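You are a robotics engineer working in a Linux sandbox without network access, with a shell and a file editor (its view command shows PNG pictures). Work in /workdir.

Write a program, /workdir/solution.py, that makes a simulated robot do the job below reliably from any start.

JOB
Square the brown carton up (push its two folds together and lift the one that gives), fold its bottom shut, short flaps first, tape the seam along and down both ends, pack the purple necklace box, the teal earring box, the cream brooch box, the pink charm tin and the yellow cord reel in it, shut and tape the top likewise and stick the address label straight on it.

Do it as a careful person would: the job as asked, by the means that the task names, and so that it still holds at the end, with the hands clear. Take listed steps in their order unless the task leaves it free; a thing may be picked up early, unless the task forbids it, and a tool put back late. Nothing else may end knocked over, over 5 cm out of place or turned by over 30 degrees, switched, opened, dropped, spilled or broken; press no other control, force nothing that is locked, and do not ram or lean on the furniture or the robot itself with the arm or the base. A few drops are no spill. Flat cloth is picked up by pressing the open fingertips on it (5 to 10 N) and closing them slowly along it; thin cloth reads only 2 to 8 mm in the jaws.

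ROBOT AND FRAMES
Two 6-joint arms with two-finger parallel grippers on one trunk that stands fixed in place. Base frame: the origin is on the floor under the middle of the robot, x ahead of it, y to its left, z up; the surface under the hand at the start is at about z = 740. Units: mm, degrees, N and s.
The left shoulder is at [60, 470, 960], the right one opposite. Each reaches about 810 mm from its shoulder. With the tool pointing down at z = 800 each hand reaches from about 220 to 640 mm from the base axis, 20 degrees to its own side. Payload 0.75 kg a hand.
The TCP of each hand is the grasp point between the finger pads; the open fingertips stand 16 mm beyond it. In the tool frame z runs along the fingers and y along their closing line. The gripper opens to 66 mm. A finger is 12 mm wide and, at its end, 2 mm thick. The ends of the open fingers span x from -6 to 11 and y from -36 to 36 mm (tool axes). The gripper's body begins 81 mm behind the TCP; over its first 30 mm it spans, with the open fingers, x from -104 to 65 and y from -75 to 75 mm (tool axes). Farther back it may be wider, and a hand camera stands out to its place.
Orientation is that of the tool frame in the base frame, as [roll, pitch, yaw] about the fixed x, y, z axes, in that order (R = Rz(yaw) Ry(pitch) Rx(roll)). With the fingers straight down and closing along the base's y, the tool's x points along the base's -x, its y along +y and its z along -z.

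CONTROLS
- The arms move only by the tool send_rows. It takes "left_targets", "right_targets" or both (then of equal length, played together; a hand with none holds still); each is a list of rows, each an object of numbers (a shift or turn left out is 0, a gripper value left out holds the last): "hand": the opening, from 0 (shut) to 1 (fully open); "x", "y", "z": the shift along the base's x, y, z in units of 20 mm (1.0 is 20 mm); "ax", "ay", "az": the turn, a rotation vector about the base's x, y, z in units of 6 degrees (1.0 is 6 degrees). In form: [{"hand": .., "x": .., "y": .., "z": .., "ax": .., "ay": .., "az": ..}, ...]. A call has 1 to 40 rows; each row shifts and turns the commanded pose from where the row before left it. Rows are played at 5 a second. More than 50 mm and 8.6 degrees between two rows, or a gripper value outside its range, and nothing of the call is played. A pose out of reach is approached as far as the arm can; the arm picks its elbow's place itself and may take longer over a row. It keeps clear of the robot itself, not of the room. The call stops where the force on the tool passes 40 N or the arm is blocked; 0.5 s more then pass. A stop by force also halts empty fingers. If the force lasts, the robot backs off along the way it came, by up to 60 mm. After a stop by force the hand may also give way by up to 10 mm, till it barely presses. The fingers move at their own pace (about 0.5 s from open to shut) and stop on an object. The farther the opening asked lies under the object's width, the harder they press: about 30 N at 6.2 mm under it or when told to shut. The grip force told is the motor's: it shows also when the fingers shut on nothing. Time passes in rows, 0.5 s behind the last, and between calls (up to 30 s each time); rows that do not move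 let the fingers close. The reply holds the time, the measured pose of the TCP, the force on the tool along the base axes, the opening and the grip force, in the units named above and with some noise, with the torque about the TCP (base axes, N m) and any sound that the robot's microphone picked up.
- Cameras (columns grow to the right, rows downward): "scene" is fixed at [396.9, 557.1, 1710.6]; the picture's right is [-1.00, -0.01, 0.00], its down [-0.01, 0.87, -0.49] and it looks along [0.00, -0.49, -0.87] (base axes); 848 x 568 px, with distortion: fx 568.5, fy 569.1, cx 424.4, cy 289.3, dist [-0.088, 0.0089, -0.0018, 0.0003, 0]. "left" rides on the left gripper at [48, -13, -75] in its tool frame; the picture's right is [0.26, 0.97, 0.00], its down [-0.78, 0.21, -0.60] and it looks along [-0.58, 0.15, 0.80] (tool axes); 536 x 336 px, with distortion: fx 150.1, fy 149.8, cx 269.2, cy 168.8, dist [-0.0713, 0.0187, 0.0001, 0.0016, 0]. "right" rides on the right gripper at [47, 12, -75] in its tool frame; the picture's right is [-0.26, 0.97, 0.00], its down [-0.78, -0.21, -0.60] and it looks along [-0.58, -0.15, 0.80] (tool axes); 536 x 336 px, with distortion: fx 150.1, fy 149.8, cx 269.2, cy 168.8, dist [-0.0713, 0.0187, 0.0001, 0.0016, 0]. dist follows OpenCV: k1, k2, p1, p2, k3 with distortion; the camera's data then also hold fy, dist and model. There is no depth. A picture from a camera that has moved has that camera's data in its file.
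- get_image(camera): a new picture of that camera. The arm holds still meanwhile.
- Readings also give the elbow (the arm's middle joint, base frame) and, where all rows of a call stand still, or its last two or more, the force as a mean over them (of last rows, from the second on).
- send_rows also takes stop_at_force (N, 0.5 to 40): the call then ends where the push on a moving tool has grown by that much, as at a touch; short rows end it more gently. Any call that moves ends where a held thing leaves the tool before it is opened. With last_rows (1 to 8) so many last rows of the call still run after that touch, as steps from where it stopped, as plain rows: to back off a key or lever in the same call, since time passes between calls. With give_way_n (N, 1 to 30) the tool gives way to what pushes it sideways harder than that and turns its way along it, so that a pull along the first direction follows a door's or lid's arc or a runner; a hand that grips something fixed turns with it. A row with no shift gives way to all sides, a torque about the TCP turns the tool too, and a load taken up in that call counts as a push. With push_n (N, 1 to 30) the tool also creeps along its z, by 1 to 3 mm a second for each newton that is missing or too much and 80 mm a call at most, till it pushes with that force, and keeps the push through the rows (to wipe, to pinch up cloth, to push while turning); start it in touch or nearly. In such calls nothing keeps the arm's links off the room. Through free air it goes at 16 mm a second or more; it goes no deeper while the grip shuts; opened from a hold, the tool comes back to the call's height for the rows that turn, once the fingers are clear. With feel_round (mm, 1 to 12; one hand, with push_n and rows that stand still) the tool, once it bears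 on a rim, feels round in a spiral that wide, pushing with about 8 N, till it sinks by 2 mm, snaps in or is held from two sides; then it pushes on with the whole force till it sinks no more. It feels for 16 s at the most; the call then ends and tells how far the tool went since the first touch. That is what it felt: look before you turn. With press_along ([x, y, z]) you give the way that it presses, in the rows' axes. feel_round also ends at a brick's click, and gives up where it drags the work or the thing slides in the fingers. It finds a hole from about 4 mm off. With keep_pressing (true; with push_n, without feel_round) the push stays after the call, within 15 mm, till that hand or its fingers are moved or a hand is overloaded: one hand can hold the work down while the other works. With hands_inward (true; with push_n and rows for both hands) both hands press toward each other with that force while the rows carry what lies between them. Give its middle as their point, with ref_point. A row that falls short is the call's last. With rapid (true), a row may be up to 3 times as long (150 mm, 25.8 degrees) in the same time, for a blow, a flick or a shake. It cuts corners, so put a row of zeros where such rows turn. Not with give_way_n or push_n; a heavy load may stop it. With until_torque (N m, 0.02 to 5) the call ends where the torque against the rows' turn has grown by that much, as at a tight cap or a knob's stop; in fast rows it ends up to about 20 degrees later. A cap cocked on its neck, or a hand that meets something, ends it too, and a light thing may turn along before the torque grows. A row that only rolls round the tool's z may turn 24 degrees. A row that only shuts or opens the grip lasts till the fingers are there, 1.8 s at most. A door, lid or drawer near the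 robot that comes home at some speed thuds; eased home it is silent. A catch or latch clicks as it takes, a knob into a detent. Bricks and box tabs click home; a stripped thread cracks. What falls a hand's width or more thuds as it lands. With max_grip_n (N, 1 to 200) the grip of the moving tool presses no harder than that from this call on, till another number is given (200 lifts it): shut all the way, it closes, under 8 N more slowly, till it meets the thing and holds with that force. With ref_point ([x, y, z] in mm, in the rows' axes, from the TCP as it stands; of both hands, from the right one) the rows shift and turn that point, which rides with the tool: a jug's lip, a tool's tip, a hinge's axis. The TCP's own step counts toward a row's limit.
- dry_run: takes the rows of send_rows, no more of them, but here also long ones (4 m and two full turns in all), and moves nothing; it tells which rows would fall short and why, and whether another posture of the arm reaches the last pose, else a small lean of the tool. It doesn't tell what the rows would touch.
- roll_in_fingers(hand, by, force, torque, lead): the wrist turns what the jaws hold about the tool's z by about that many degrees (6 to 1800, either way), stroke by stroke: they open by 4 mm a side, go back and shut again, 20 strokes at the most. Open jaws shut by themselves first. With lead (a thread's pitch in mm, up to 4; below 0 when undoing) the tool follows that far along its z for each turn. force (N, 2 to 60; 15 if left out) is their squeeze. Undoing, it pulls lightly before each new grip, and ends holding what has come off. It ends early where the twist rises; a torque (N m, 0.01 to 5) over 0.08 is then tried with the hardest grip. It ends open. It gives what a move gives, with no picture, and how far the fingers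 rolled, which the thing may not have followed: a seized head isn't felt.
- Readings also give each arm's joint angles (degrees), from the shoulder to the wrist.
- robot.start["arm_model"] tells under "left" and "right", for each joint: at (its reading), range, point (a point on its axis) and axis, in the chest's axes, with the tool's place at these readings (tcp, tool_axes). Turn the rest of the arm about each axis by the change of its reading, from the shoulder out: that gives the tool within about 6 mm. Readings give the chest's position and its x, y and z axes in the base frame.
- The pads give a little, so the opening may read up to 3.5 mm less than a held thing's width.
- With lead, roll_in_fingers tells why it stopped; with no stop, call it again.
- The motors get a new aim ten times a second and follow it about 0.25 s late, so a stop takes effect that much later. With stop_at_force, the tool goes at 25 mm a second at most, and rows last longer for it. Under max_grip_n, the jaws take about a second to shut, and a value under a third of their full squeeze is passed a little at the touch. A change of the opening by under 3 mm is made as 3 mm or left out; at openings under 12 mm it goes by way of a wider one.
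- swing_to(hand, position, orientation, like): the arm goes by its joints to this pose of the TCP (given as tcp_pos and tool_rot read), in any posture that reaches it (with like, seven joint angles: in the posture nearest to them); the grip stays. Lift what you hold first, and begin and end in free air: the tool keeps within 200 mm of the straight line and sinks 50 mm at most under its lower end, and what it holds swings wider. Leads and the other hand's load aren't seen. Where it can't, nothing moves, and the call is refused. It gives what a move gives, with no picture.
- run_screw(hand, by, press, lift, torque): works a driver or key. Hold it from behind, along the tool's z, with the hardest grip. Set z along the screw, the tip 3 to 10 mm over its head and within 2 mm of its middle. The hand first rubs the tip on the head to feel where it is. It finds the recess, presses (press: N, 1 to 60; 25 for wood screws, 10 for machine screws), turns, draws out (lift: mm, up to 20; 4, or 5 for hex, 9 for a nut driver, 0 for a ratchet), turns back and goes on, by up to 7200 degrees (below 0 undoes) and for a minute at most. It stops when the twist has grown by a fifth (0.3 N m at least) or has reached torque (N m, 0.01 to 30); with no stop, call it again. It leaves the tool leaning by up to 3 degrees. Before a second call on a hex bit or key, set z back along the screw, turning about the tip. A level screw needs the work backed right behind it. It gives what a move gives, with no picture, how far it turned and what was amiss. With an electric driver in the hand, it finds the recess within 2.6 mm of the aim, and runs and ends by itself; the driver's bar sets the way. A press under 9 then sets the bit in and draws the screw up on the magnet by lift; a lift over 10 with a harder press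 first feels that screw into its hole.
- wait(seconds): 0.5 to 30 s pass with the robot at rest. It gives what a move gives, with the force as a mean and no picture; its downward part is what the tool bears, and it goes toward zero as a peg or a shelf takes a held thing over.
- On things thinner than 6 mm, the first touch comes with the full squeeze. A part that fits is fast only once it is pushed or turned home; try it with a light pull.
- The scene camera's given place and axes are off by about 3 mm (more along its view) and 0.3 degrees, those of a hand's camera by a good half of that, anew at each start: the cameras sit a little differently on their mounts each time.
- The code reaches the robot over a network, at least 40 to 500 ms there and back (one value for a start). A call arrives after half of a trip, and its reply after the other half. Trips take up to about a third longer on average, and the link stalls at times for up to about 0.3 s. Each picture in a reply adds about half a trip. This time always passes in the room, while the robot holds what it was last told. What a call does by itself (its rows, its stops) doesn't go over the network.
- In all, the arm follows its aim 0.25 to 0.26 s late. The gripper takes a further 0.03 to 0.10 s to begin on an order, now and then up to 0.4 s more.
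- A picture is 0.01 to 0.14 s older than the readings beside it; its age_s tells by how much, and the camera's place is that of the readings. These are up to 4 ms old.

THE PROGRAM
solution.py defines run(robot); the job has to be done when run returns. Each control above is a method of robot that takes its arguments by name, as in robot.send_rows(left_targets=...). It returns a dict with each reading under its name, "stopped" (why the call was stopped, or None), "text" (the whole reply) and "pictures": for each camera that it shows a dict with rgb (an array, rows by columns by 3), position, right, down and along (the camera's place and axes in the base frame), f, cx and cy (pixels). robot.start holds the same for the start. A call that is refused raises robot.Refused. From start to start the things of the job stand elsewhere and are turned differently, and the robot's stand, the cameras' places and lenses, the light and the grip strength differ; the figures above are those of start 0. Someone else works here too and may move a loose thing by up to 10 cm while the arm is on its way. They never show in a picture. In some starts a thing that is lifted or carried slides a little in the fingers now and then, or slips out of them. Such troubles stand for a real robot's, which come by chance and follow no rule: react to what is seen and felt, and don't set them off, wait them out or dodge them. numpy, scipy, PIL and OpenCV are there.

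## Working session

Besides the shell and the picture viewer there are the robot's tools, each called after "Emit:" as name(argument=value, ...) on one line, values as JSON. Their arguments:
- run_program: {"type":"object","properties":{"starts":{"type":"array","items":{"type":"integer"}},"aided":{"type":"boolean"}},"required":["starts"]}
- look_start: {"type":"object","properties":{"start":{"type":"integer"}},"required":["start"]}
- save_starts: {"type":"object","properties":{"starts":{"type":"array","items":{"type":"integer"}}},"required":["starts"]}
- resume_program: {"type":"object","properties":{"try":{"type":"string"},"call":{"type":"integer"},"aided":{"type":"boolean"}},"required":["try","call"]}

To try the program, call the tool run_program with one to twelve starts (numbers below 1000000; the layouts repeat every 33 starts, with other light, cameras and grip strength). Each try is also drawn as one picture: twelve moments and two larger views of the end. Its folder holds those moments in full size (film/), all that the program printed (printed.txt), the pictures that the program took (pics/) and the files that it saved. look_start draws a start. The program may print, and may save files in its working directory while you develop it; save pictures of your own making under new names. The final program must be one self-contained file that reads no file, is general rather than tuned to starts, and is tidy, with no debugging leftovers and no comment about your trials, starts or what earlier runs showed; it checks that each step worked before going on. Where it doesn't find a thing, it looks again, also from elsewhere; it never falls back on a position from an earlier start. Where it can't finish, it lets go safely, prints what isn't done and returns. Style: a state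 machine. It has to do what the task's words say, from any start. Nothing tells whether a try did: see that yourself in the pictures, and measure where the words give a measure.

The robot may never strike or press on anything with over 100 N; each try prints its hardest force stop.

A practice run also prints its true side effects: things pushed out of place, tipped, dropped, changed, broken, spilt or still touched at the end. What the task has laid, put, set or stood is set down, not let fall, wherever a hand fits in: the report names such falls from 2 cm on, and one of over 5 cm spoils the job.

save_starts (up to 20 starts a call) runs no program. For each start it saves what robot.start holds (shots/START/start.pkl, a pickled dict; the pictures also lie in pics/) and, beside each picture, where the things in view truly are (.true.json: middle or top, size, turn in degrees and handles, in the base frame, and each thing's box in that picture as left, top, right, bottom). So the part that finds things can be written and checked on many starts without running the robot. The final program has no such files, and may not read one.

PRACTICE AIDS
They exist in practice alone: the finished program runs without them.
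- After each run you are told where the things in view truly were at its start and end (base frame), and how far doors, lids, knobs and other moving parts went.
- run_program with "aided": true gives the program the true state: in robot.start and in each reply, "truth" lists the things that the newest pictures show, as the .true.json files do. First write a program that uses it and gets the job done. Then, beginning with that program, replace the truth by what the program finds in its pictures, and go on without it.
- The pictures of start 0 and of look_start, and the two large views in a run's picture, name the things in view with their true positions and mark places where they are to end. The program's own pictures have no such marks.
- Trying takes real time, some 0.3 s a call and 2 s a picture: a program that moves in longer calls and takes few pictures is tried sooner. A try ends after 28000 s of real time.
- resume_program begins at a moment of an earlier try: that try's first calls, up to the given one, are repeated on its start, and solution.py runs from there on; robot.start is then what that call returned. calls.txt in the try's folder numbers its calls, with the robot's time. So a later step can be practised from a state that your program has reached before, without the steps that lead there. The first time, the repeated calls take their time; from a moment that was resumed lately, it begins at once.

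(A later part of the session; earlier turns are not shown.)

```bash
cd /workdir/src; cat arms.py room.py
```

```text
from bodies import *

# ---------------------------------------------------------------- arms

FRICTION = vec(0.15, 0.42, 0.05, 0.15, 0.22, 0.2)      # degrees by which a moving joint trails its aim
LOAD_FRICTION = vec(0, 0.09, 0.13, 0, 0, 0)            # and per N m of its load
SAG = vec(0, 0.16, 0.12, 0.45, 0.3, 0)                 # degrees per N m of gravity
GIVE = vec(0.355, 0.16, 0.12, 0.55, 0.3, 3.0)           # degrees per N m that the tool puts on its work


class Trouble(Exception):
    """A step did not work."""


def gravity(side, q):
    """Rough torque (N m) that the arm's own weight puts on each joint."""
    T, elbow, wrist = forward(side, q)
    axes = jacobian(side, q)[3:].T
    s = shoulder(side)
    masses = [((s + elbow) / 2, 0.8, 1), ((elbow + wrist) / 2, 0.9, 2), (wrist + T[:3, 2] * 90 - T[:3, 0] * 15, 0.9, 5)]
    return np.array([sum(axes[j] @ np.cross((c - p) / 1000, -9.81 * m * Z) for c, m, last in masses if j <= last)
                     for j, p in enumerate([s, s, elbow, wrist, wrist, wrist])])


class Arm:
    """One arm: turns true poses of the tool into commands, and its readings into true poses."""

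    def __init__(self, side, reply):
        self.side = side
        self.offsets = np.zeros(6)
        self.read(reply)
        self.opening = OPEN
        self.drift = np.zeros(6)
        self.push = np.zeros(3)
        self.command = forward(side, self.q - SAG * gravity(side, self.q))[0]
        self.aimed = self.q.copy()
        self.lost = False
        self.load, self.hold, self.weight = None, None, 0.0

    def read(self, reply):
        s = self.side
        self.raw = pose(reply[s + "_tcp_pos"], Rotation.from_euler("xyz", reply[s + "_tool_rot"], degrees=True).as_matrix())
        self.q = np.delete(np.array(reply[s + "_joint angles"], float), 2)
        self.force = np.array(reply.get(s + "_mean force", reply[s + "_force"]), float)
        self.torque = np.array(reply[s + "_torque"], float)
        self.jaws = reply[s + "_finger_gap"]
        self.squeeze = reply[s + "_gripper_force"]

    def true(self, q):
        return forward(self.side, q + self.offsets)[0]

    @property
    def at(self):
        """Where the tool truly is."""
        return self.true(self.q) @ inv(forward(self.side, self.q)[0]) @ self.raw

    @property
    def goal(self):
        """Where the tool was last sent."""
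        return self.true(self.aimed)

    def solve(self, T):
        """Joint readings that put the tool at a true pose; None if it is out of reach."""
        q = inverse(self.side, T)
        if q is None:
            return None
        q -= self.offsets
        return q if np.all(q > JOINT_LO + [1, 1, 12, 1, 1, 1]) and np.all(q < JOINT_HI - 1.5) else None

    def plan(self, run, lag=1.0):
        """Commands for a run of joint readings and pushes, with friction and sag allowed for."""
        out, last, drift = [], self.aimed, self.drift
        for q, push in run:
            drift = np.clip(drift + (q - last) / 0.2, -1, 1)
            g = gravity(self.side, q)
            lead = lag * drift * (FRICTION + LOAD_FRICTION * np.abs(g)) - SAG * g
            lead += GIVE * np.degrees((push + self.weight * Z) @ jacobian(self.side, q)[:3]) / 1000
            out.append((forward(self.side, q + lead)[0], q, drift, push))
            last = q
        return out

    def halted(self, way, reason):
        """A touch leaves the command on its way, as far as the tool got; other stops make it the measured pose."""
        if "measured one" in reason:
            self.command = self.raw.copy()
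        else:
            fine = [blend(A, B, s) for A, B in zip(way, way[1:]) for s in np.linspace(0, 1, 8)]
            lead = way[0][:3, 3] - forward(self.side, self.aimed)[0][:3, 3]
            ahead = unit(way[-1][:3, 3] - way[0][:3, 3] + 1e-9)
            here = shifted(self.raw, lead - ahead * (lead @ ahead))
            self.command = min(fine, key=lambda T: np.dot(gap(T, here), (1, 0.5)))
        self.aimed = self.q.copy()
        self.push = np.zeros(3)
        self.lost = True

    def resync(self):
        """In free air, what the tool is off its aim tells how far the robot's command has strayed."""
        aimed = forward(self.side, self.aimed)[0]
        self.command = pose(self.command[:3, 3] + self.raw[:3, 3] - aimed[:3, 3],
                            self.command[:3, :3] @ aimed[:3, :3].T @ self.raw[:3, :3])
        self.aimed = self.q.copy()
        self.lost = False


class Hands:
    """Moves one or both arms along true poses."""

    def __init__(self, robot):
        self.robot = robot
        self.reply = robot.start
        self.arm = {side: Arm(side, robot.start) for side in SIDE}
        self.heard = collections.Counter()

    def call(self, name, **arguments):
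        reply = getattr(self.robot, name)(**arguments)
        if "t" in reply:
            self.reply = reply
            for arm in self.arm.values():
                arm.read(reply)
            self.heard.update(re.findall(r"\w+", " ".join(re.findall(r"heard: (.*)", reply["text"]))))
        return reply

    def play(self, joints, jaws, lag=1.0, **options):
        """Plays runs of joint readings. Gives the reason if the robot stopped."""
        plans = {s: self.arm[s].plan(run, lag) for s, run in joints.items()}
        steps = {s: [] for s in plans}
        last = {s: self.arm[s].command for s in plans}
        for i in range(len(next(iter(plans.values())))):
            n = max(max(d / 48, a / 8.4) for d, a in (gap(last[s], plans[s][i][0]) for s in plans))
            n = max(1, math.ceil(n))
            for s in plans:
                steps[s] += [(blend(last[s], plans[s][i][0], (k + 1) / n),) + plans[s][i][1:] for k in range(n)]
                last[s] = plans[s][i][0]
        for s, opening in jaws.items():
            self.arm[s].opening = opening
        count = len(next(iter(steps.values())))
        size = math.ceil(count / math.ceil(count / 40))
        for i in range(0, count, size):
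            ways = {s: [self.arm[s].command] + [step[0] for step in steps[s][i:i + size]] for s in steps}
            rows = {s + "_targets": [self.row(A, B, jaws.get(s)) for A, B in zip(w, w[1:])] for s, w in ways.items()}
            reply = self.call("send_rows", **rows, **options)
            for s in steps:
                arm = self.arm[s]
                if reply["stopped"]:
                    arm.halted(ways[s], reply["stopped"])
                else:
                    arm.command, arm.aimed, arm.drift, arm.push = steps[s][i:i + size][-1]
                    arm.lost |= "push_n" in options or "give_way_n" in options
            if reply["stopped"]:
                for arm in self.arm.values():
                    if "measured one" in reply["stopped"]:
                        arm.halted(None, reply["stopped"])
                return reply["stopped"]
        return None

    @staticmethod
    def row(A, B, opening):
        shift = (B[:3, 3] - A[:3, 3]) / 20
        turn = to_rotvec(B[:3, :3] @ A[:3, :3].T) / 6
        row = dict(zip(("x", "y", "z", "ax", "ay", "az"), (round(float(v), 5) for v in (*shift, *turn))))
        if opening is not None:
            row["hand"] = float(np.clip(opening / OPEN, 0, 1))
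        return row

    def move(self, left=None, right=None, step=25.0, turn=7.0, jaws=None, rest=1, push=None, least=1, **options):
        """Takes the tools straight through true poses, at so many mm and degrees a row."""
        jaws = jaws or {}
        ways = {s: w if isinstance(w, list) else [w] for s, w in (("left", left), ("right", right)) if w is not None}
        here = {s: self.arm[s].goal for s in SIDE if s in {*ways, *jaws, *(push or ())}}
        joints = {s: [self.arm[s].aimed] for s in here}
        for i in range(max([len(w) for w in ways.values()], default=0)):
            there = {s: ways[s][min(i, len(ways[s]) - 1)] if s in ways else here[s] for s in here}
            n = max(least, math.ceil(max(max(d / step, a / turn) for d, a in (gap(here[s], there[s]) for s in here)) - 1e-6))
            for s in here:
                for k in range(n):
                    T = blend(here[s], there[s], (k + 1) / n)
                    q = self.arm[s].solve(T)
                    if q is None:
                        raise Trouble(f"the {s} hand cannot reach {np.round(T[:3, 3])}")
                    joints[s].append(q)
            here = there
        runs = {}
        for s, run in joints.items():
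            before = self.arm[s].push
            after = np.asarray((push or {}).get(s, before), float)
            run = run[1:] or run * least
            run = [(q, before + (after - before) * (k + 1) / len(run)) for k, q in enumerate(run)]
            runs[s] = run + run[-1:] * rest
        return self.play(runs, jaws, **options)

    def spread(self, routes, step):
        """Rows of joint readings, as many for each arm, that lead along routes."""
        runs = {s: [self.arm[s].aimed] for s in routes}
        for s, route in routes.items():
            for q in route:
                last = runs[s][-1]
                n = math.ceil(max(gap(forward(s, last)[0], forward(s, q)[0])[0], np.abs(q - last).max() * 5.5) / step)
                runs[s] += list(np.linspace(last, q, n + 1)[1:]) + [q]
        count = max(map(len, runs.values()))
        return {s: (run + run[-1:] * count)[1:count] for s, run in runs.items()}

    def glide(self, runs, jaws):
        return self.play({s: [(q, np.zeros(3)) for q in run] for s, run in runs.items()}, jaws)

    def grip(self, left=None, right=None, rest=3, **options):
        jaws = {s: v for s, v in (("left", left), ("right", right)) if v is not None}
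        return self.move(jaws=jaws, rest=rest, **options)

    def free(self, left=None, right=None, within=2.5, **options):
        """A move through free air that ends on the pose."""
        ways = {s: w if isinstance(w, list) else [w] for s, w in (("left", left), ("right", right)) if w is not None}
        for attempt in range(3):
            stopped = self.move(**ways, **options)
            if stopped:
                return stopped
            ways = {s: w[-1:] for s, w in ways.items() if gap(self.arm[s].at, w[-1])[0] > within or self.arm[s].lost}
            if not ways or attempt == 2:
                return None
            for s in ways:
                self.arm[s].resync()

    def touch(self, way, most, left=None, right=None, **options):
        """From these poses the hands feel their way on, by so many mm at most. Tells whether all met something."""
        starts = {s: T for s, T in (("left", left), ("right", right)) if T is not None}
        self.move(**starts, step=6, **options)
        trail = {s: (self.arm[s].goal[:3, 3] - self.arm[s].at[:3, 3]) @ way for s in starts}
        for depth in np.arange(3, most + 1, 3):
            self.move(**{s: shifted(starts[s], way * depth) for s in trail}, rest=1)
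            trail = {s: min(before, behind) for s, before in trail.items()
                     if (behind := (self.arm[s].goal[:3, 3] - self.arm[s].at[:3, 3]) @ way) < min(before, 1.5) + 3.5}
            if not trail:
                return True
        return False
from arms import *

# ---------------------------------------------------------------- room

FURNITURE = [block((235, 1000), (-700, 540), (600, TABLE), name="table"),
             block((-500, 180), (-600, 600), (600, 833), name="platform"),
             block((0, 1000), (-1000, -700), (600, 1800), name="wall"),
             block((660, 1000), (-330, 250), (600, 790), name="easel"),
             block((0, 400), (-330, 250), (-100, 0), pose((665, 0, TABLE), rot(Y, -50)), "easel")]
LEVER = vec(8, 7, 6, 2.5, 3.5, 1.5)        # about how many mm of the hand's way one degree of each joint makes
ROAMING = np.array([[-110, -70, 25, -165, 10, -168], [110, 68, 165, 165, 118, 168]], float)
REACH = 590.0


def other(side):
    return "left" if side == "right" else "right"


def body(arm, q=None, loaded=True):
    """An arm with what it holds, as boxes."""
    q = arm.aimed if q is None else q
    _, elbow, wrist = forward(arm.side, q + arm.offsets)
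    parts = PALM + finger_boxes(arm.opening) + [part.moved(arm.hold) for part in (arm.load.parts if arm.load and loaded else ())]
    T = arm.true(q)
    return [part.moved(T, "hand") for part in parts] + [beam(shoulder(arm.side), elbow, 100), beam(elbow, wrist, 70)]


def off_line(P, a, b):
    """How far points (rows, points, 3) lie from one line piece for each row."""
    a, d = a[:, None], (b - a)[:, None]
    s = np.clip(((P - a) * d).sum(-1) / (d * d).sum(-1), 0, 1)
    return np.linalg.norm(P - a - s[..., None] * d, axis=-1).min(1)


class Room:
    """What stands where, and how the arms get past it."""

    def __init__(self, arms):
        self.arm = arms
        self.things = {}

    def boxes(self, but=()):
        held = [arm.load for arm in self.arm.values()]
        out = FURNITURE + [box for thing in self.things.values() if not any(thing is load for load in held) for box in thing.boxes()]
        return [box for box in out if not any(word in box.name for word in but)]

    def clearance(self, side, Q, boxes, opening=None, most=60.0):
        """For rows of joint readings, how near the arm comes to some boxes, and the hand to its own arm."""
        arm = self.arm[side]
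        T, elbow, wrist = forward(side, np.atleast_2d(Q) + arm.offsets)
        local = [fingers(arm.opening if opening is None else opening), PALM_POINTS]
        local = np.vstack(local + [apply(arm.hold, part.frame()) for part in (arm.load.parts if arm.load else ())])
        P = local @ T[:, :3, :3].transpose(0, 2, 1) + T[:, None, :3, 3]
        middle = P.mean(1)
        radius = np.linalg.norm(local - local.mean(0), axis=1).max()
        limbs = np.concatenate([np.linspace(elbow, wrist, 9, axis=1), np.linspace(shoulder(side), elbow, 7, axis=1)[:, 3:]], 1)
        outer = P[:, local[:, 2] > -150]
        base = np.tile(shoulder(side), (len(T), 1))
        out = np.minimum.reduce([np.full(len(T), most), 2 * (off_line(outer, elbow, wrist) - 25),
                                 off_line(outer, base, elbow) - 50, off_line(P, base, base - Z * 120) - 75])
        for box in boxes:
            near = box.distance(middle) < radius + out
            if near.any():
                out[near] = np.minimum(out[near], box.distance(P[near]).min(1))
            out = np.minimum(out, box.distance(limbs).min(1) - 40)
        return out

    def ease(self, side, Q):
        """How far, in about mm, joint readings are from the ends of the arm's range."""
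        Q = np.atleast_2d(Q)
        reach = np.linalg.norm(forward(side, Q + self.arm[side].offsets)[2] - shoulder(side), axis=1)
        return min((REACH - reach.max()) / 2, (JOINT_HI - 3 - Q).min(), (Q - JOINT_LO - 3).min(), Q[:, 4].min() - 8)

    def rate(self, ways, but=(), opening=None, boxes=None):
        """The least room that one or both hands have along lists of poses; very low if they cannot follow them."""
        runs = {side: [self.arm[side].solve(T) for T in way] for side, way in ways.items()}
        if any(q is None for run in runs.values() for q in run):
            return -1000.0
        runs = {side: np.array(run) for side, run in runs.items()}
        if any(np.abs(np.diff(run, axis=0)).max(initial=0) > 150 for run in runs.values()):
            return -500.0
        boxes = self.boxes(but) if boxes is None else boxes
        least = min(min(self.ease(side, run), self.clearance(side, run, boxes, opening).min()) for side, run in runs.items())
        if len(runs) == 2:
            for left, right in zip(runs["left"], runs["right"]):
                least = min(least, self.clearance("left", left, body(self.arm["right"], right), opening)[0] / 2)
        return least

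    def ways_out(self, side, q):
        """Joint readings a little way back, up and to the arm's own side."""
        arm = self.arm[side]
        T = arm.true(q)
        ways = (-T[:3, 2], Z, unit(Z - T[:3, 2] + 1e-6), unit(Z + Y * SIDE[side]), Y * SIDE[side])
        out = [arm.solve(shifted(T, way * by)) for way in ways for by in (40, 90)]
        return [far for far in out if far is not None and np.abs(far - q).max() < 60]

    def route(self, side, goal, boxes):
        """Joint readings that lead to a goal past some boxes, as wide of them as can be."""
        for margin, attempts in ((22, 150), (15, 400), (8, 800)):
            if path := self.search(side, goal, boxes, float(margin), attempts):
                return path
        raise Trouble(f"the {side} arm finds no clear way")

    def search(self, side, goal, boxes, margin, attempts):
        start = self.arm[side].aimed
        ends = np.array([start, goal])
        room = self.clearance(side, ends, boxes) - 2

        def clear(a, b):
            Q = np.linspace(a, b, 2 + int(np.linalg.norm((b - a) * LEVER) / 16))
            need = np.minimum(margin, (room + 0.12 * np.linalg.norm((Q[:, None] - ends) * LEVER, axis=2)).min(1))
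            return all(np.all(self.clearance(side, Q[k::4], boxes, most=margin) >= need[k::4]) for k in (1, 3, 0, 2) if k < len(Q))

        if clear(start, goal):
            return [goal]
        rng = np.random.default_rng(1)
        trees = [[[q]] + [[q, out] for out in self.ways_out(side, q) if clear(q, out)] for q in ends]
        for attempt in range(attempts):
            grown, met = trees[attempt % 2], trees[1 - attempt % 2]
            spread = 100 + min(2 * attempt, 300)
            middle = start + rng.random() * (goal - start) if rng.random() < 0.6 else grown[rng.integers(len(grown))][-1]
            aimed = middle + rng.normal(size=6) * spread / LEVER / 1.5 - vec(0, 8, 0, 0, 0, 0)
            aimed = np.clip(aimed, *ROAMING)
            branch = min(grown, key=lambda path: np.linalg.norm((path[-1] - aimed) * LEVER))
            q = branch[-1] + (aimed - branch[-1]) * min(1, rng.choice((220, 120, 50)) / (np.linalg.norm((aimed - branch[-1]) * LEVER) + 1e-6))
            if self.ease(side, q) < 0 or not clear(branch[-1], q):
                continue
            grown.append(branch + [q])
            link = min(met, key=lambda path: np.linalg.norm((path[-1] - q) * LEVER))
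            if clear(q, link[-1]):
                path = grown[-1] + link[::-1]
                return self.shorten(path[::-1] if attempt % 2 else path, clear)[1:]
        return None

    @staticmethod
    def shorten(path, clear):
        out, i = path[:1], 0
        while i < len(path) - 1:
            i = next(k for k in range(len(path) - 1, i, -1) if k == i + 1 or clear(path[i], path[k]))
            out.append(path[i])
        for share in (0.5, 0.5, 0.3):
            for k in range(1, len(out) - 1):
                q = out[k] + share * ((out[k - 1] + out[k + 1]) / 2 - out[k])
                if clear(out[k - 1], q) and clear(q, out[k + 1]):
                    out[k] = q
        return out

    def space(self, boxes, but=()):
        """How near some boxes come to the loose things in the room."""
        P = np.vstack([box.frame() for box in boxes])
        return min(box.distance(P).min() for box in self.boxes(("table",) + tuple(but)))


class Mover(Hands):
    """Hands that know the room."""

    def __init__(self, robot):
        super().__init__(robot)
        self.room = Room(self.arm)

    def travel(self, left=None, right=None, jaws=None, but=(), step=45.0):
        """Takes one or both hands through free air to a pose."""
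        goals = {side: self.arm[side].solve(T) for side, T in (("left", left), ("right", right)) if T is not None}
        if any(q is None for q in goals.values()):
            raise Trouble("a hand cannot reach its place")
        for side, opening in (jaws or {}).items():
            self.arm[side].opening = opening
        room, boxes = self.room, self.room.boxes(but)
        for attempt in range(3):
            order = sorted(goals, key=lambda s: -room.clearance(s, goals[s], body(self.arm[other(s)]))[0])
            routes, at = {}, {side: arm.aimed for side, arm in self.arm.items()}
            for side in order:
                routes[side] = room.route(side, goals[side], boxes + body(self.arm[other(side)], at[other(side)]))
                at[side] = goals[side]
            runs = self.spread(routes, step)
            together = len(runs) == 2 and all(room.clearance("left", a, body(self.arm["right"], b))[0] > 45
                                              for a, b in zip(runs["left"], runs["right"]))
            batches = [runs] if together else [self.spread({side: routes[side]}, step) for side in order]
            if not any(self.glide(batch, {s: o for s, o in (jaws or {}).items() if s in batch}) for batch in batches):
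                break
        else:
            raise Trouble("an arm is stopped on its way")
        for side in goals:
            if self.arm[side].lost or gap(self.arm[side].at, self.arm[side].goal)[0] > 12:
                T = self.arm[side].goal
                self.arm[side].resync()
                self.free(**{side: T})
```

```bash
cd /workdir/src; cat ways.py sight.py dev.py
```

```text
from room import *

# ---------------------------------------------------------------- ways of the hands

EDGE = vec(9, 0, 16)            # the edge of the fingertips that hooks under a fold
UPSIDE_DOWN, UPRIGHT = TABLE + HEIGHT / 2 + FLAP - 1, TABLE + HEIGHT / 2 + CARD / 2


def level(v):
    return unit(np.asarray(v) * [1, 1, 0])


def fingertips(p, R):
    return place(TIP, p, R)


def backed(T, by):
    return T @ pose(-Z * by)


def lying(crease, along, corner, roll):
    """The open tube on the crease between its front and right walls, with the front wall raised by roll."""
    x = along * cosd(roll) + Z * sind(roll)
    R = np.column_stack([x, np.cross(np.cross(along, Z), x), np.cross(along, Z)])
    return Carton(pose(crease + R @ (vec(LENGTH - WIDTH * cosd(corner), WIDTH * sind(corner), 0) / 2), R), corner)


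def even_roll(corner):
    """The roll at which both folds of a lying tube are level."""
    return math.degrees(math.atan2(WIDTH * sind(corner), LENGTH + WIDTH * cosd(corner)))


def folds(carton):
    half = vec(LENGTH + WIDTH * cosd(carton.corner), -WIDTH * sind(carton.corner), 0) / 2
    return {side: apply(carton.T, half * SIDE[side]) for side in SIDE}


def hooks(carton, leans, slack, heights=None):
    """Both hands with their fingertips under the folds of a lying tube."""
    along = np.cross(Z, level(carton.T[:3, 2]))
    out = {}
    for (side, p), lean in zip(folds(carton).items(), leans):
        way = along * SIDE[side]
        p = p + way * slack / 2
        p[2] = p[2] if heights is None else heights[side]
        out[side] = place(EDGE, p, aim(leaning(way, lean), x=-way))
    return out


def standing(place, seam, up):
    """The pose of the carton that stands on the table with one end up and its seam at this heading."""
    return pose((*place[:2], UPRIGHT if up == TOP else UPSIDE_DOWN), rot(Z, seam) @ np.diag([1, up, up]))


def seam_frame(carton):
    """The middle of the standing carton's upper face, with x along the seam and away from the robot."""
    x = level(carton.T[:3, 0]) * (1 if carton.T[0, 0] > 0 else -1)
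    return pose(carton.T[:3, 3] + Z * (HEIGHT + CARD) / 2, rot(Z, heading(x)))


def upper(carton):
    return TOP if carton.T[2, 2] > 0 else BOTTOM


def on_flap(carton, wall, angle, radius, R, out=3.0, aside=0.0):
    """Fingertips on the outer face of an upper flap that stands at this angle."""
    return fingertips(apply(carton.flap(upper(carton), wall, angle), (aside, out, radius)), R)


def tumble(carton, goal):
    """The carton on its way to a goal, a little above the table, and at last set down."""
    path = [carton.copy(blend(carton.T, goal, s)) for s in [*np.linspace(0, 1, 7), 1]]
    lows = [min(box.frame(300)[:, 2].min() for box in step.boxes()) for step in path]
    return [step.copy(shifted(step.T, Z * (TABLE + clear - low))) for step, low, clear in zip(path, lows, [12] * 7 + [-2])]


def clasp(carton, tilt=4.0):
    """Both hands with the ends of their fingers on the long walls. These hold only if they stand nearly square on them."""
    out = {}
    for side, roll, lean in (("left", 0, 4), ("right", 10, tilt)):
        wall = carton.wall(carton.facing(Y * SIDE[side], LONG))
        R = aim(-level(wall[:3, 1]), x=-Z) @ rot(Z, roll) @ rot(Y, lean)
        out[side] = place((-4, 0, 16), apply(wall, Y * CARD / 2) + Z * 15, R)
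    return out


def withdrawn(poses, by):
    return {side: backed(T, by) for side, T in poses.items()}


def squeezing(poses, force):
    """Pushes of both hands toward each other."""
    way = unit(poses["right"][:3, 3] - poses["left"][:3, 3])
    return {side: way * SIDE[side] * force for side in SIDE}


def carried(poses, carton, path):
    """The poses of hands that hold the carton on its way."""
    return [{side: step.T @ inv(carton.T) @ T for side, T in poses.items()} for step in path]


def gun_pose(seam, along, height, slant):
    """The tape gun with its roller over the seam; at a slant of 180 it hangs straight down."""
    x = Z * cosd(slant) + X * sind(slant)
    return seam @ place(ROLLER, (along, 0, height), np.column_stack([x, np.cross(-Y, x), -Y]))


def together(poses):
    """Turns a list of poses for both hands into a list for each hand."""
    return {side: [both[side] for both in poses] for side in poses[0]}


def ends(ways, index):
    return {side: way[index] for side, way in ways.items()}


def lifted(poses, by):
    return {side: shifted(T, Z * by) for side, T in poses.items()}


def best(choices, rate, enough=15.0):
    """The first choice that leaves enough room, or else the one that leaves most."""
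    top, winner = -1e9, None
    for choice in choices:
        room = rate(choice)
        if room > top:
            top, winner = room, choice
        if room >= enough:
            break
    return winner, top


def pinch(pitch, slant, sign):
    """The fingertips on the free end of the label, in its frame: they bend it up by pitch and come at it aslant."""
    return fingertips((-42, -0.4 * slant, 0), rot(Y, pitch) @ rot(Z, slant) @ aim(X, x=Y * sign))


def gaze(side, p, lean, toward, roll):
    """A pose to look from, given for the left hand and mirrored for the right."""
    way = rot(Z, toward * SIDE[side]) @ X
    return pose(np.multiply(p, [1, SIDE[side], 1]), rot(np.cross(way, Z), lean) @ rot(Z, roll * SIDE[side]) @ aim(-Z, x=X))


def watching(side, target, distance=350.0):
    """A hand that looks down at a point from its own side."""
    return place(Z * distance, target, aim(vec(0.2, -0.87 * SIDE[side], -1), x=Z))
from ways import *
from scipy.optimize import least_squares

# ---------------------------------------------------------------- pictures


def nudge(v):
    """The small motion given by three shifts and three turns."""
    return pose(v[:3], from_rotvec(v[3:]))


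def own_fingers(opening):
    """Clouds of points that fill the fingers with their holders, as the hand's own camera sees them."""
    holder = block((-27, 27), (8, 42), (-72, -44)).frame(100)
    return [(P + [0, opening / 2, 0]) * [1, s, 1] for s in (1, -1) for P in (FINGER, holder)] + [PALM[0].frame(100)]


class View:
    """One picture with its lens, its place and the pixels that the robot hides."""

    def __init__(self, camera, picture, arms, error):
        self.camera = camera
        self.rgb = np.asarray(picture["rgb"], np.float32)
        self.f, self.c = vec(picture["f"], picture.get("fy", picture["f"])), vec(picture["cx"], picture["cy"]) - 0.5
        self.dist = np.array(picture.get("dist", np.zeros(5)), float)
        u, _, vt = np.linalg.svd(np.column_stack([picture["right"], picture["down"], picture["along"]]))
        self.T = self.told = pose(picture["position"], u @ vt)
        self.log = cv2.GaussianBlur(np.log(self.rgb + 12), (0, 0), 0.7)
        self.free = np.ones(self.rgb.shape[:2], np.uint8)
        if camera in SIDE:
            arm = arms[camera]
            self.q, self.seat = arm.q.copy(), inv(forward(camera, arm.q)[0]) @ self.told
            self.hide([apply(arm.raw, P) for P in own_fingers(arm.jaws)], 6)
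        self.T = self.place(arms[camera].offsets if camera in SIDE else None, error)
        self.hide([box.frame(200) for side, arm in arms.items() if side != camera for box in body(arm, arm.q, False)], 8)

    def place(self, offsets, error):
        """Where the camera was, given what the joints misread and how the camera sits off its mount."""
        return (forward(self.camera, self.q + offsets)[0] @ self.seat if self.camera in SIDE else self.told) @ nudge(error)

    def project(self, P, T=None):
        Q = apply(inv(self.T if T is None else T), P)
        z = np.maximum(Q[..., 2], np.hypot(Q[..., 0], Q[..., 1]) / 4 + 1e-6)
        x, y = Q[..., 0] / z, Q[..., 1] / z
        k1, k2, p1, p2, k3 = self.dist
        r = np.minimum(x * x + y * y, 5.0)
        g = 1 + r * (k1 + r * (k2 + r * k3))
        return np.stack([x * g + 2 * p1 * x * y + p2 * (r + 2 * x * x), y * g + p1 * (r + 2 * y * y) + 2 * p2 * x * y], -1) * self.f + self.c

    def hide(self, clouds, margin):
        for P in clouds:
            if (apply(inv(self.T), P)[:, 2] > 0).any():
                hull = cv2.convexHull(np.round(self.project(P)).astype(np.int32))
                cv2.fillConvexPoly(self.free, hull, 0)
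                cv2.polylines(self.free, [hull], True, 0, 2 * margin)

    def sample(self, image, uv, smooth=cv2.INTER_LINEAR):
        flat = np.asarray(uv, np.float32).reshape(-1, uv.shape[-2], 2)
        return cv2.remap(image, flat, None, smooth).reshape(uv.shape[:-1] + image.shape[2:])

    def sees(self, uv):
        return (self.sample(self.free, uv, cv2.INTER_NEAREST) > 0) & (np.abs(uv - vec(*self.free.shape[::-1]) / 2) < vec(*self.free.shape[::-1]) / 2 - 3).all(-1)

    def rectified(self, plane, cell):
        """The picture as it would lie on a flat box, and where it shows that box sharply enough."""
        size = np.ceil(2 * plane.half[:2] / cell).astype(int)
        P = apply(plane.T, np.dstack([*np.meshgrid(*map(np.arange, size)), np.zeros(size[::-1])]) * cell - plane.half * [1, 1, 0])
        uv = self.project(P)
        coarse = np.minimum(*(np.linalg.norm(np.gradient(uv, axis=axis), axis=-1) for axis in (0, 1))) < cell / 7
        return self.sample(self.log, uv), self.sees(uv) & ~coarse


# ---------------------------------------------------------------- calibration

TABLE_TOP = block((200, 900), (-680, 560), (755, 755))
POSTER = block((0, 360), (-320, 260), (0, 0), pose((690, 0, TABLE), rot(Y, -65)))


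def peak(scores):
    """The place of the highest score, to a fraction of a cell; None if it is on the rim or has a rival."""
    _, top, _, (u, v) = cv2.minMaxLoc(scores)
    if top < 0.75 or not (0 < u < scores.shape[1] - 1 and 0 < v < scores.shape[0] - 1):
        return None
    if cv2.circle(scores.copy(), (u, v), 4, -1, -1).max() > top - 0.05:
        return None
    near = scores[v - 1:v + 2, u - 1:u + 2].astype(float)
    slope = vec(near[1, 2] - near[1, 0], near[2, 1] - near[0, 1]) / 2
    twist = (near[0, 0] + near[2, 2] - near[0, 2] - near[2, 0]) / 4
    bend = np.array([[near[1, 0] + near[1, 2] - 2 * top, twist], [twist, near[0, 1] + near[2, 1] - 2 * top]])
    return vec(u, v) - np.clip(np.linalg.solve(bend - 1e-6 * np.eye(2), slope), -1, 1)


def matches(views, plane, cell, half, reach):
    """Spots that two pictures both show near a plane: the two pictures, the way to the spot in each, and the plane."""
    rim = half + reach
    maps = []
    for view in views:
        image, seen = view.rectified(plane, cell)
        whole = cv2.erode(seen.astype(np.uint8), np.ones((2 * half + 1,) * 2, np.uint8), borderValue=0)
        spots = cv2.goodFeaturesToTrack(image.mean(2), 40, 0.01, half, mask=whole, blockSize=half | 1) if whole.any() else None
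        maps.append((np.pad(image, ((rim, rim), (rim, rim), (0, 0))), whole, [] if spots is None else spots[:, 0].astype(int)))
    out = []
    for a, b in itertools.permutations(range(len(views)), 2):
        (image, _, spots), (second, whole, _) = maps[a], maps[b]
        for u, v in spots:
            if whole[v, u]:
                patch = image[v + reach:v + reach + 2 * half + 1, u + reach:u + reach + 2 * half + 1]
                found = peak(cv2.matchTemplate(second[v:v + 2 * rim + 1, u:u + 2 * rim + 1], patch, cv2.TM_CCOEFF_NORMED))
                if found is not None:
                    P = [apply(plane.T, np.r_[vec(u, v) + shift, 0] * cell - plane.half * [1, 1, 0]) for shift in (0, found - reach)]
                    out.append((a, b, unit(apply(inv(views[a].T), P[0])), unit(apply(inv(views[b].T), P[1])), plane.T))
    return out


def mismatch(places, a, b, way_a, way_b, planes, relief):
    """By how many mm two cameras disagree on each spot, which may stand off its plane by about relief."""
    hits, slopes = [], []
    for T, way in ((places[a], way_a), (places[b], way_b)):
        origin = np.einsum("nij,ni->nj", planes[:, :3, :3], T[:, :3, 3] - planes[:, :3, 3])
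        way = np.einsum("nij,nik,nk->nj", planes[:, :3, :3], T[:, :3, :3], way)
        slopes.append(way[:, :2] / way[:, 2:])
        hits.append(origin[:, :2] - origin[:, 2:] * slopes[-1])
    apart, drift = hits[0] - hits[1], (slopes[0] - slopes[1]) * relief
    height = -(apart * drift).sum(1) / (1 + (drift * drift).sum(1))
    return np.column_stack([apart + height[:, None] * drift, height])


def robust_fit(residuals, x, spread, noise, rounds=8):
    """Fits unknowns that lie within about spread of nought to rows of residuals, giving little weight to wild rows."""
    for _ in range(rounds):
        r = residuals(x)
        J = np.stack([(residuals(x + d) - r) * 1e3 for d in np.diag(spread) / 1e3], -1)
        weighted = J * ((noise / (noise ** 2 + (r * r).sum(1))) ** 2)[:, None, None]
        weighted, J = weighted.reshape(-1, len(x)), J.reshape(-1, len(x))
        x = x - spread * np.linalg.solve(weighted.T @ J + np.eye(len(x)), weighted.T @ r.ravel() + x / spread)
    return x


def calibrate(views):
    """The joint offsets of both arms and the seats of the cameras that make all pictures agree."""
    spread = np.r_[np.tile([1.5, 1.5, 1.5, 3.5, 3.5, 3.5], 2), np.tile([1.8, 1.8, 1.8, 0.17, 0.17, 0.17], 2), 3, 3, 5, 0.3, 0.3, 0.3]

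    def unpack(x):
        return dict(zip(SIDE, x[:12].reshape(2, 6))), dict(zip((*SIDE, "scene"), x[12:].reshape(3, 6)))

    def places(x):
        offsets, errors = unpack(x)
        return np.array([view.place(offsets.get(view.camera), errors[view.camera]) for view in views])

    x = np.zeros(len(spread))
    for cell, half, reach, relief, noise in ((5, 11, 16, 1, 25), (4, 10, 8, 3, 8), (2.5, 9, 6, 15, 3), (2, 8, 6, 40, 1.2)):
        spots = [spot for plane in (TABLE_TOP, POSTER)[:1 + (cell < 3)] for spot in matches(views, plane, cell, half, reach)]
        if len(spots) < 60:
            return None
        spots = [np.array(column) for column in zip(*spots)]
        x = robust_fit(lambda x: mismatch(places(x), *spots, relief), x, spread, noise)
        for view, T in zip(views, places(x)):
            view.T = T
    apart = np.linalg.norm(mismatch(places(x), *spots, relief), axis=1)
    print("calibrated", len(apart), np.median(apart), *(np.round(v, 2) for v in x.reshape(-1, 6)))
    return unpack(x) if np.median(apart) < 2.5 else None
"""Development helpers: resumable state, truth, printing."""
import pickle, os, time, json, sys, traceback
from job import *
from scipy.optimize import least_squares
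np.set_printoptions(precision=1, suppress=True, linewidth=200, legacy='1.25')
NAMES = {'purple necklace box':'necklace box','teal earring box':'earring box','cream brooch box':'brooch box','pink charm tin':'charm tin','yellow cord reel':'cord reel','grey project board':'board','red tape gun':'gun','address label':'label'}
fm = lambda v, m='%.0f': ','.join(m % x for x in np.ravel(v))
def key(r):
    return '/workdir/states/%s_%s_%s.pkl' % (r['t'], '_'.join(map(str, r['left_tcp_pos'])), '_'.join(map(str, r['right_tcp_pos'])))
def nearest(r):
    want = np.array([r['t'], *r['left_tcp_pos'], *r['right_tcp_pos']]); c = []
    for f in os.listdir('/workdir/states'):
        d = np.abs(np.array(f[:-4].split('_'), float) - want)
        if d[0] < 0.35 and d[1:].max() < 1.2: c.append((round(d[0], 1) + (d[1:].max() > 0.55), -os.path.getmtime('/workdir/states/' + f), f))
    return '/workdir/states/' + min(c)[2]
def txt(a):
    if isinstance(a, dict): return '{' + ' '.join(f'{str(k)[:1]}:{txt(v)}' for k, v in a.items()) + '}'
    if isinstance(a, np.ndarray): return fm(a, '%.1f')
    if isinstance(a, float): return '%.1f' % a
    return str(a)
class Bot(Mover):
    n = 0
    def __getstate__(s): return {k: v for k, v in s.__dict__.items() if k not in ('robot', 'reply')}
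    def call(s, name, **kw):
        s.n += 1
        if not hasattr(s, 'heard'): s.heard = collections.Counter()
        r = super().call(name, **kw)
        for l in r['text'].split('\n'):
            if 'heard' in l and 'rip' not in l: print(f'    [{s.n}]', l)
        return r
    def play(s, *a, **kw):
        r = super().play(*a, **kw)
        if r: print(f'    [{s.n}] STOP', r[:400 if 'FULL' in os.environ else 90])
        return r
    def show(s, tag='', hands='lr'):
        out = f'  [{s.n}] {tag}'
        for h in SIDE:
            if h[0] not in hands: continue
            a = s.arm[h]; T = a.at; G = a.goal
            out += f' | {h[0].upper()} p={fm(T[:3,3])} e={fm(T[:3,3]-G[:3,3])} r={fm(to_rotvec(T[:3,:3]@G[:3,:3].T))} F={fm(a.force)} j={a.jaws:.0f}'
        print(out)
def gun_true(t, prior):
    c = np.array(t['centre']); h = np.array(t['handles'][0]) - c
    def res(v):
        R = from_rotvec(v) @ prior[:3, :3]
        return np.r_[R @ vec(-93.2, -17, 0) - h, np.degrees(np.arccos(np.clip(R[2, 2], -1, 1))) - t['tilt'], wrap(heading(R[:, 0]) - t['yaw']) * np.hypot(*R[:2, 0]), v * 0.05]
    return pose(c, from_rotvec(least_squares(res, vec(.1, .1, .1)).x) @ prior[:3, :3])
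def carton_true(truth, guess=None):
    if guess is None:
        t = truth['brown carton']; A = rot(Z, t['yaw'] + 180) @ X; guess = Carton(pose(t['centre'], np.column_stack([A, Z, np.cross(A, Z)])))
    c = guess.copy(); T0 = c.T; obs = []
    for k, t in truth.items():
        if not k.startswith('brown carton') or 'inside' in k: continue
        w = k.split()[2:]
        if not w: obs.append(('wall', 'front', t))
        elif w[1] == 'wall':
            obs.append(('wall', w[0], t)); c.corner = t['now'] if w[0] != 'back' else 180 - t['now']
        else:
            e = TOP if w[1] == 'top' else BOTTOM; c.flaps[e, w[0]] = t['now']; obs.append((e, w[0], t))
    if not obs: return c
    def res(v):
        c.T = pose(T0[:3, 3] + v[:3], from_rotvec(v[3:]) @ T0[:3, :3]); r = [v * 0.003]
        for e, w, t in obs:
            if e == 'wall': r.append(c.wall(w)[:3, 3] - t['centre'])
            else:
                F = c.flap(e, w); r += [F[:3, 3] - t['pivot'], apply(F, Z * FLAP / 2) - t['centre'], 60 * np.cross(F[:3, 0], t['axis'])]
        return np.concatenate(r)
    s = least_squares(res, np.ones(6) * 0.01); r = res(s.x); c.err = np.abs(r[6:]).max()
    return c
def ctxt(c): return f'c={fm(c.T[:3,3])} x={fm(c.T[:3,0],"%.2f")} z={fm(c.T[:3,2],"%.2f")} th={c.corner:.1f} B={fm([c.flaps[BOTTOM,w] for w in WALLS])} T={fm([c.flaps[TOP,w] for w in WALLS])}'
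def true_things(truth):
    out = {}
    for k, t in truth.items():
        if k not in NAMES: continue
        n = NAMES[k]; out[n] = Thing(n, pose(t['centre'], rot(Z, t['yaw'] + 90 * (n == 'label'))), SHAPES[n]); out[n].tilt = t.get('tilt', 0)
        if n == 'label': out['feeder'] = Thing('feeder', out[n].T, SHAPES['feeder'])
    return out
class TrueEyes:
    def __init__(s, hands): s.hands = hands; s.things = hands.room.things; s.truth = {}; s.all = {}; s.errors = {c: np.zeros(6) for c in ('left', 'right', 'scene')}
    def look(s, *cams, name=None):
        s.truth = {}; out = []
        if set(cams) != {'scene'}: s.hands.call('wait', seconds=0.5)
        for cam in cams:
            r = s.hands.call('get_image', camera=cam); p = r['pictures'][cam]
            s.truth.update({t['name']: t for t in r.get('truth', [])})
            nm = f'{s.hands.n:04d}{cam[0]}_{s.job.state}'
            cv2.imwrite(nm + '.png', p['rgb'][..., ::-1])
            pickle.dump(dict(pic={k: v for k, v in p.items() if k != 'rgb'}, truth=r.get('truth'), arm=s.hands.arm, things=s.things, error=s.errors[cam], why=sys._getframe(1).f_code.co_name), open(nm + '.pkl', 'wb'))
            out.append(View(cam, p, s.hands.arm, s.errors[cam]))
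        s.all.update(s.truth)
        return out
    def survey(s, views):
        offsets, s.errors = calibrate(views)
        for h in SIDE: s.hands.arm[h].offsets = offsets[h]
        pickle.dump((offsets, s.errors), open('cal.pkl', 'wb')); json.dump(s.all, open('layout.json', 'w'))
        print('grip', [s.hands.arm[h].squeeze for h in SIDE])
        s.things.update(true_things(s.all)); s.things['carton'] = carton_true(s.all)
    def carton(s, cams=('scene', 'left', 'right'), name=None, keep=True):
        s.look(*(cams if keep else ('scene',)))
        was = s.things['carton']; c = carton_true(s.truth, was); d = gap(was.T, c.T)
        if keep: s.things['carton'] = c
        print(f'    [{s.hands.n}] {name or ""}', ctxt(c), 'off %.0f/%.0f' % d)
        return c
    def thing(s, name, side):
        s.look('scene', side); t = true_things(s.truth)
        if name in t:
            if gap(s.things[name].T, t[name].T)[0] > 15: print('    MOVED', name, fm(s.things[name].T[:3, 3]), fm(t[name].T[:3, 3]))
            s.things[name].T = t[name].T
            if name == 'label': s.things['feeder'].T = t[name].T
        else: print('    unseen', name)
        return s.things[name]
    def label(s, place=None, cams=('scene', 'right')):
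        s.look(*cams); t = s.truth.get('address label'); a = s.hands.arm['right']
        if not t: print('    no label'); return
        F = inv(s.things['label'].T if place is None else place)
        print(f'    [{s.hands.n}] label', fm(apply(F, t['centre'])), 'yaw %.0f' % wrap(t['yaw'] + 90 + heading(F[:3, 0])), 'tilt', t['tilt'], 'z', fm(np.array(t['foot_top_z']) + F[2, 3]), 'tip', fm(apply(F @ a.at, TIP)), 'j', a.jaws, {k: v for k, v in t.items() if k not in ('name', 'box', 'centre', 'yaw', 'tilt', 'foot_top_z', 'size')})
    def held(s, side, cams=None, name=None, keep=True):
        arm = s.hands.arm[side]; s.look(*(cams or ('scene', 'left', 'right'))); t = s.truth; was = arm.at @ arm.hold
        if arm.load.name == 'gun':
            if 'red tape gun' not in t: print('    no gun'); return
            G = gun_true(t['red tape gun'], was); d = inv(was) @ G; S = seam_frame(s.things['carton']); L = inv(S) @ G
            print(f'    [{s.hands.n}] {name or ""} gun off', fm(to_rotvec(d[:3, :3])), fm(d[:3, 3]), 'roller', fm(apply(L, ROLLER)), 'slant %.0f' % (np.degrees(np.arctan2(L[0, 0], L[2, 0])) % 360), 'axis', fm(L[[0, 2], 2] * 57.3), 'j=%.0f' % arm.jaws)
            if keep: arm.hold = inv(arm.at) @ G
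def note(s, *a): print(f'    [{s.hands.n}]', *map(txt, a))
Job.note = note
def mark(job):
    """makes a moment that can be resumed"""
    job.hands.move(jaws={'left': job.arm['left'].opening}, rest=0)
    pickle.dump(job, open(key(job.hands.reply), 'wb'))
    print(f'[{job.hands.n}] t={job.hands.reply["t"]:.0f} {job.state}')
def begin(robot):
    if robot.start['t'] > 0:
        job = pickle.load(open(nearest(robot.start), 'rb')); job.hands.robot = robot; job.hands.reply = robot.start
        return job
    hands = Bot(robot)
    job = Job(hands, TrueEyes(hands)); job.eyes.job = job
    return job
def drive(job, until=()):
    try:
        while job.state and job.state not in until:
            job.state = getattr(job, job.state)(); mark(job)
    except Exception:
        print(traceback.format_exc()[-700:]); return False
    return True
CAMS = dict(left=([48, -13, -75], [[0.26, 0.97, 0], [-0.78, 0.21, -0.6], [-0.58, 0.15, 0.8]]), right=([47, 12, -75], [[-0.26, 0.97, 0], [-0.78, -0.21, -0.6], [-0.58, -0.15, 0.8]]))
def camera_pose(h, p, target, up=Z, low=22):
    """tool pose with the camera at p, the target `low` degrees above the picture's middle"""
    u, _, vt = np.linalg.svd(np.column_stack(CAMS[h][1])); C = u @ vt @ rot(X, low)
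    a = unit(target - p); d = unit(-up + a * (up @ a)); W = np.column_stack([np.cross(d, a), d, a])
    return place(CAMS[h][0], p, W @ C.T)
```

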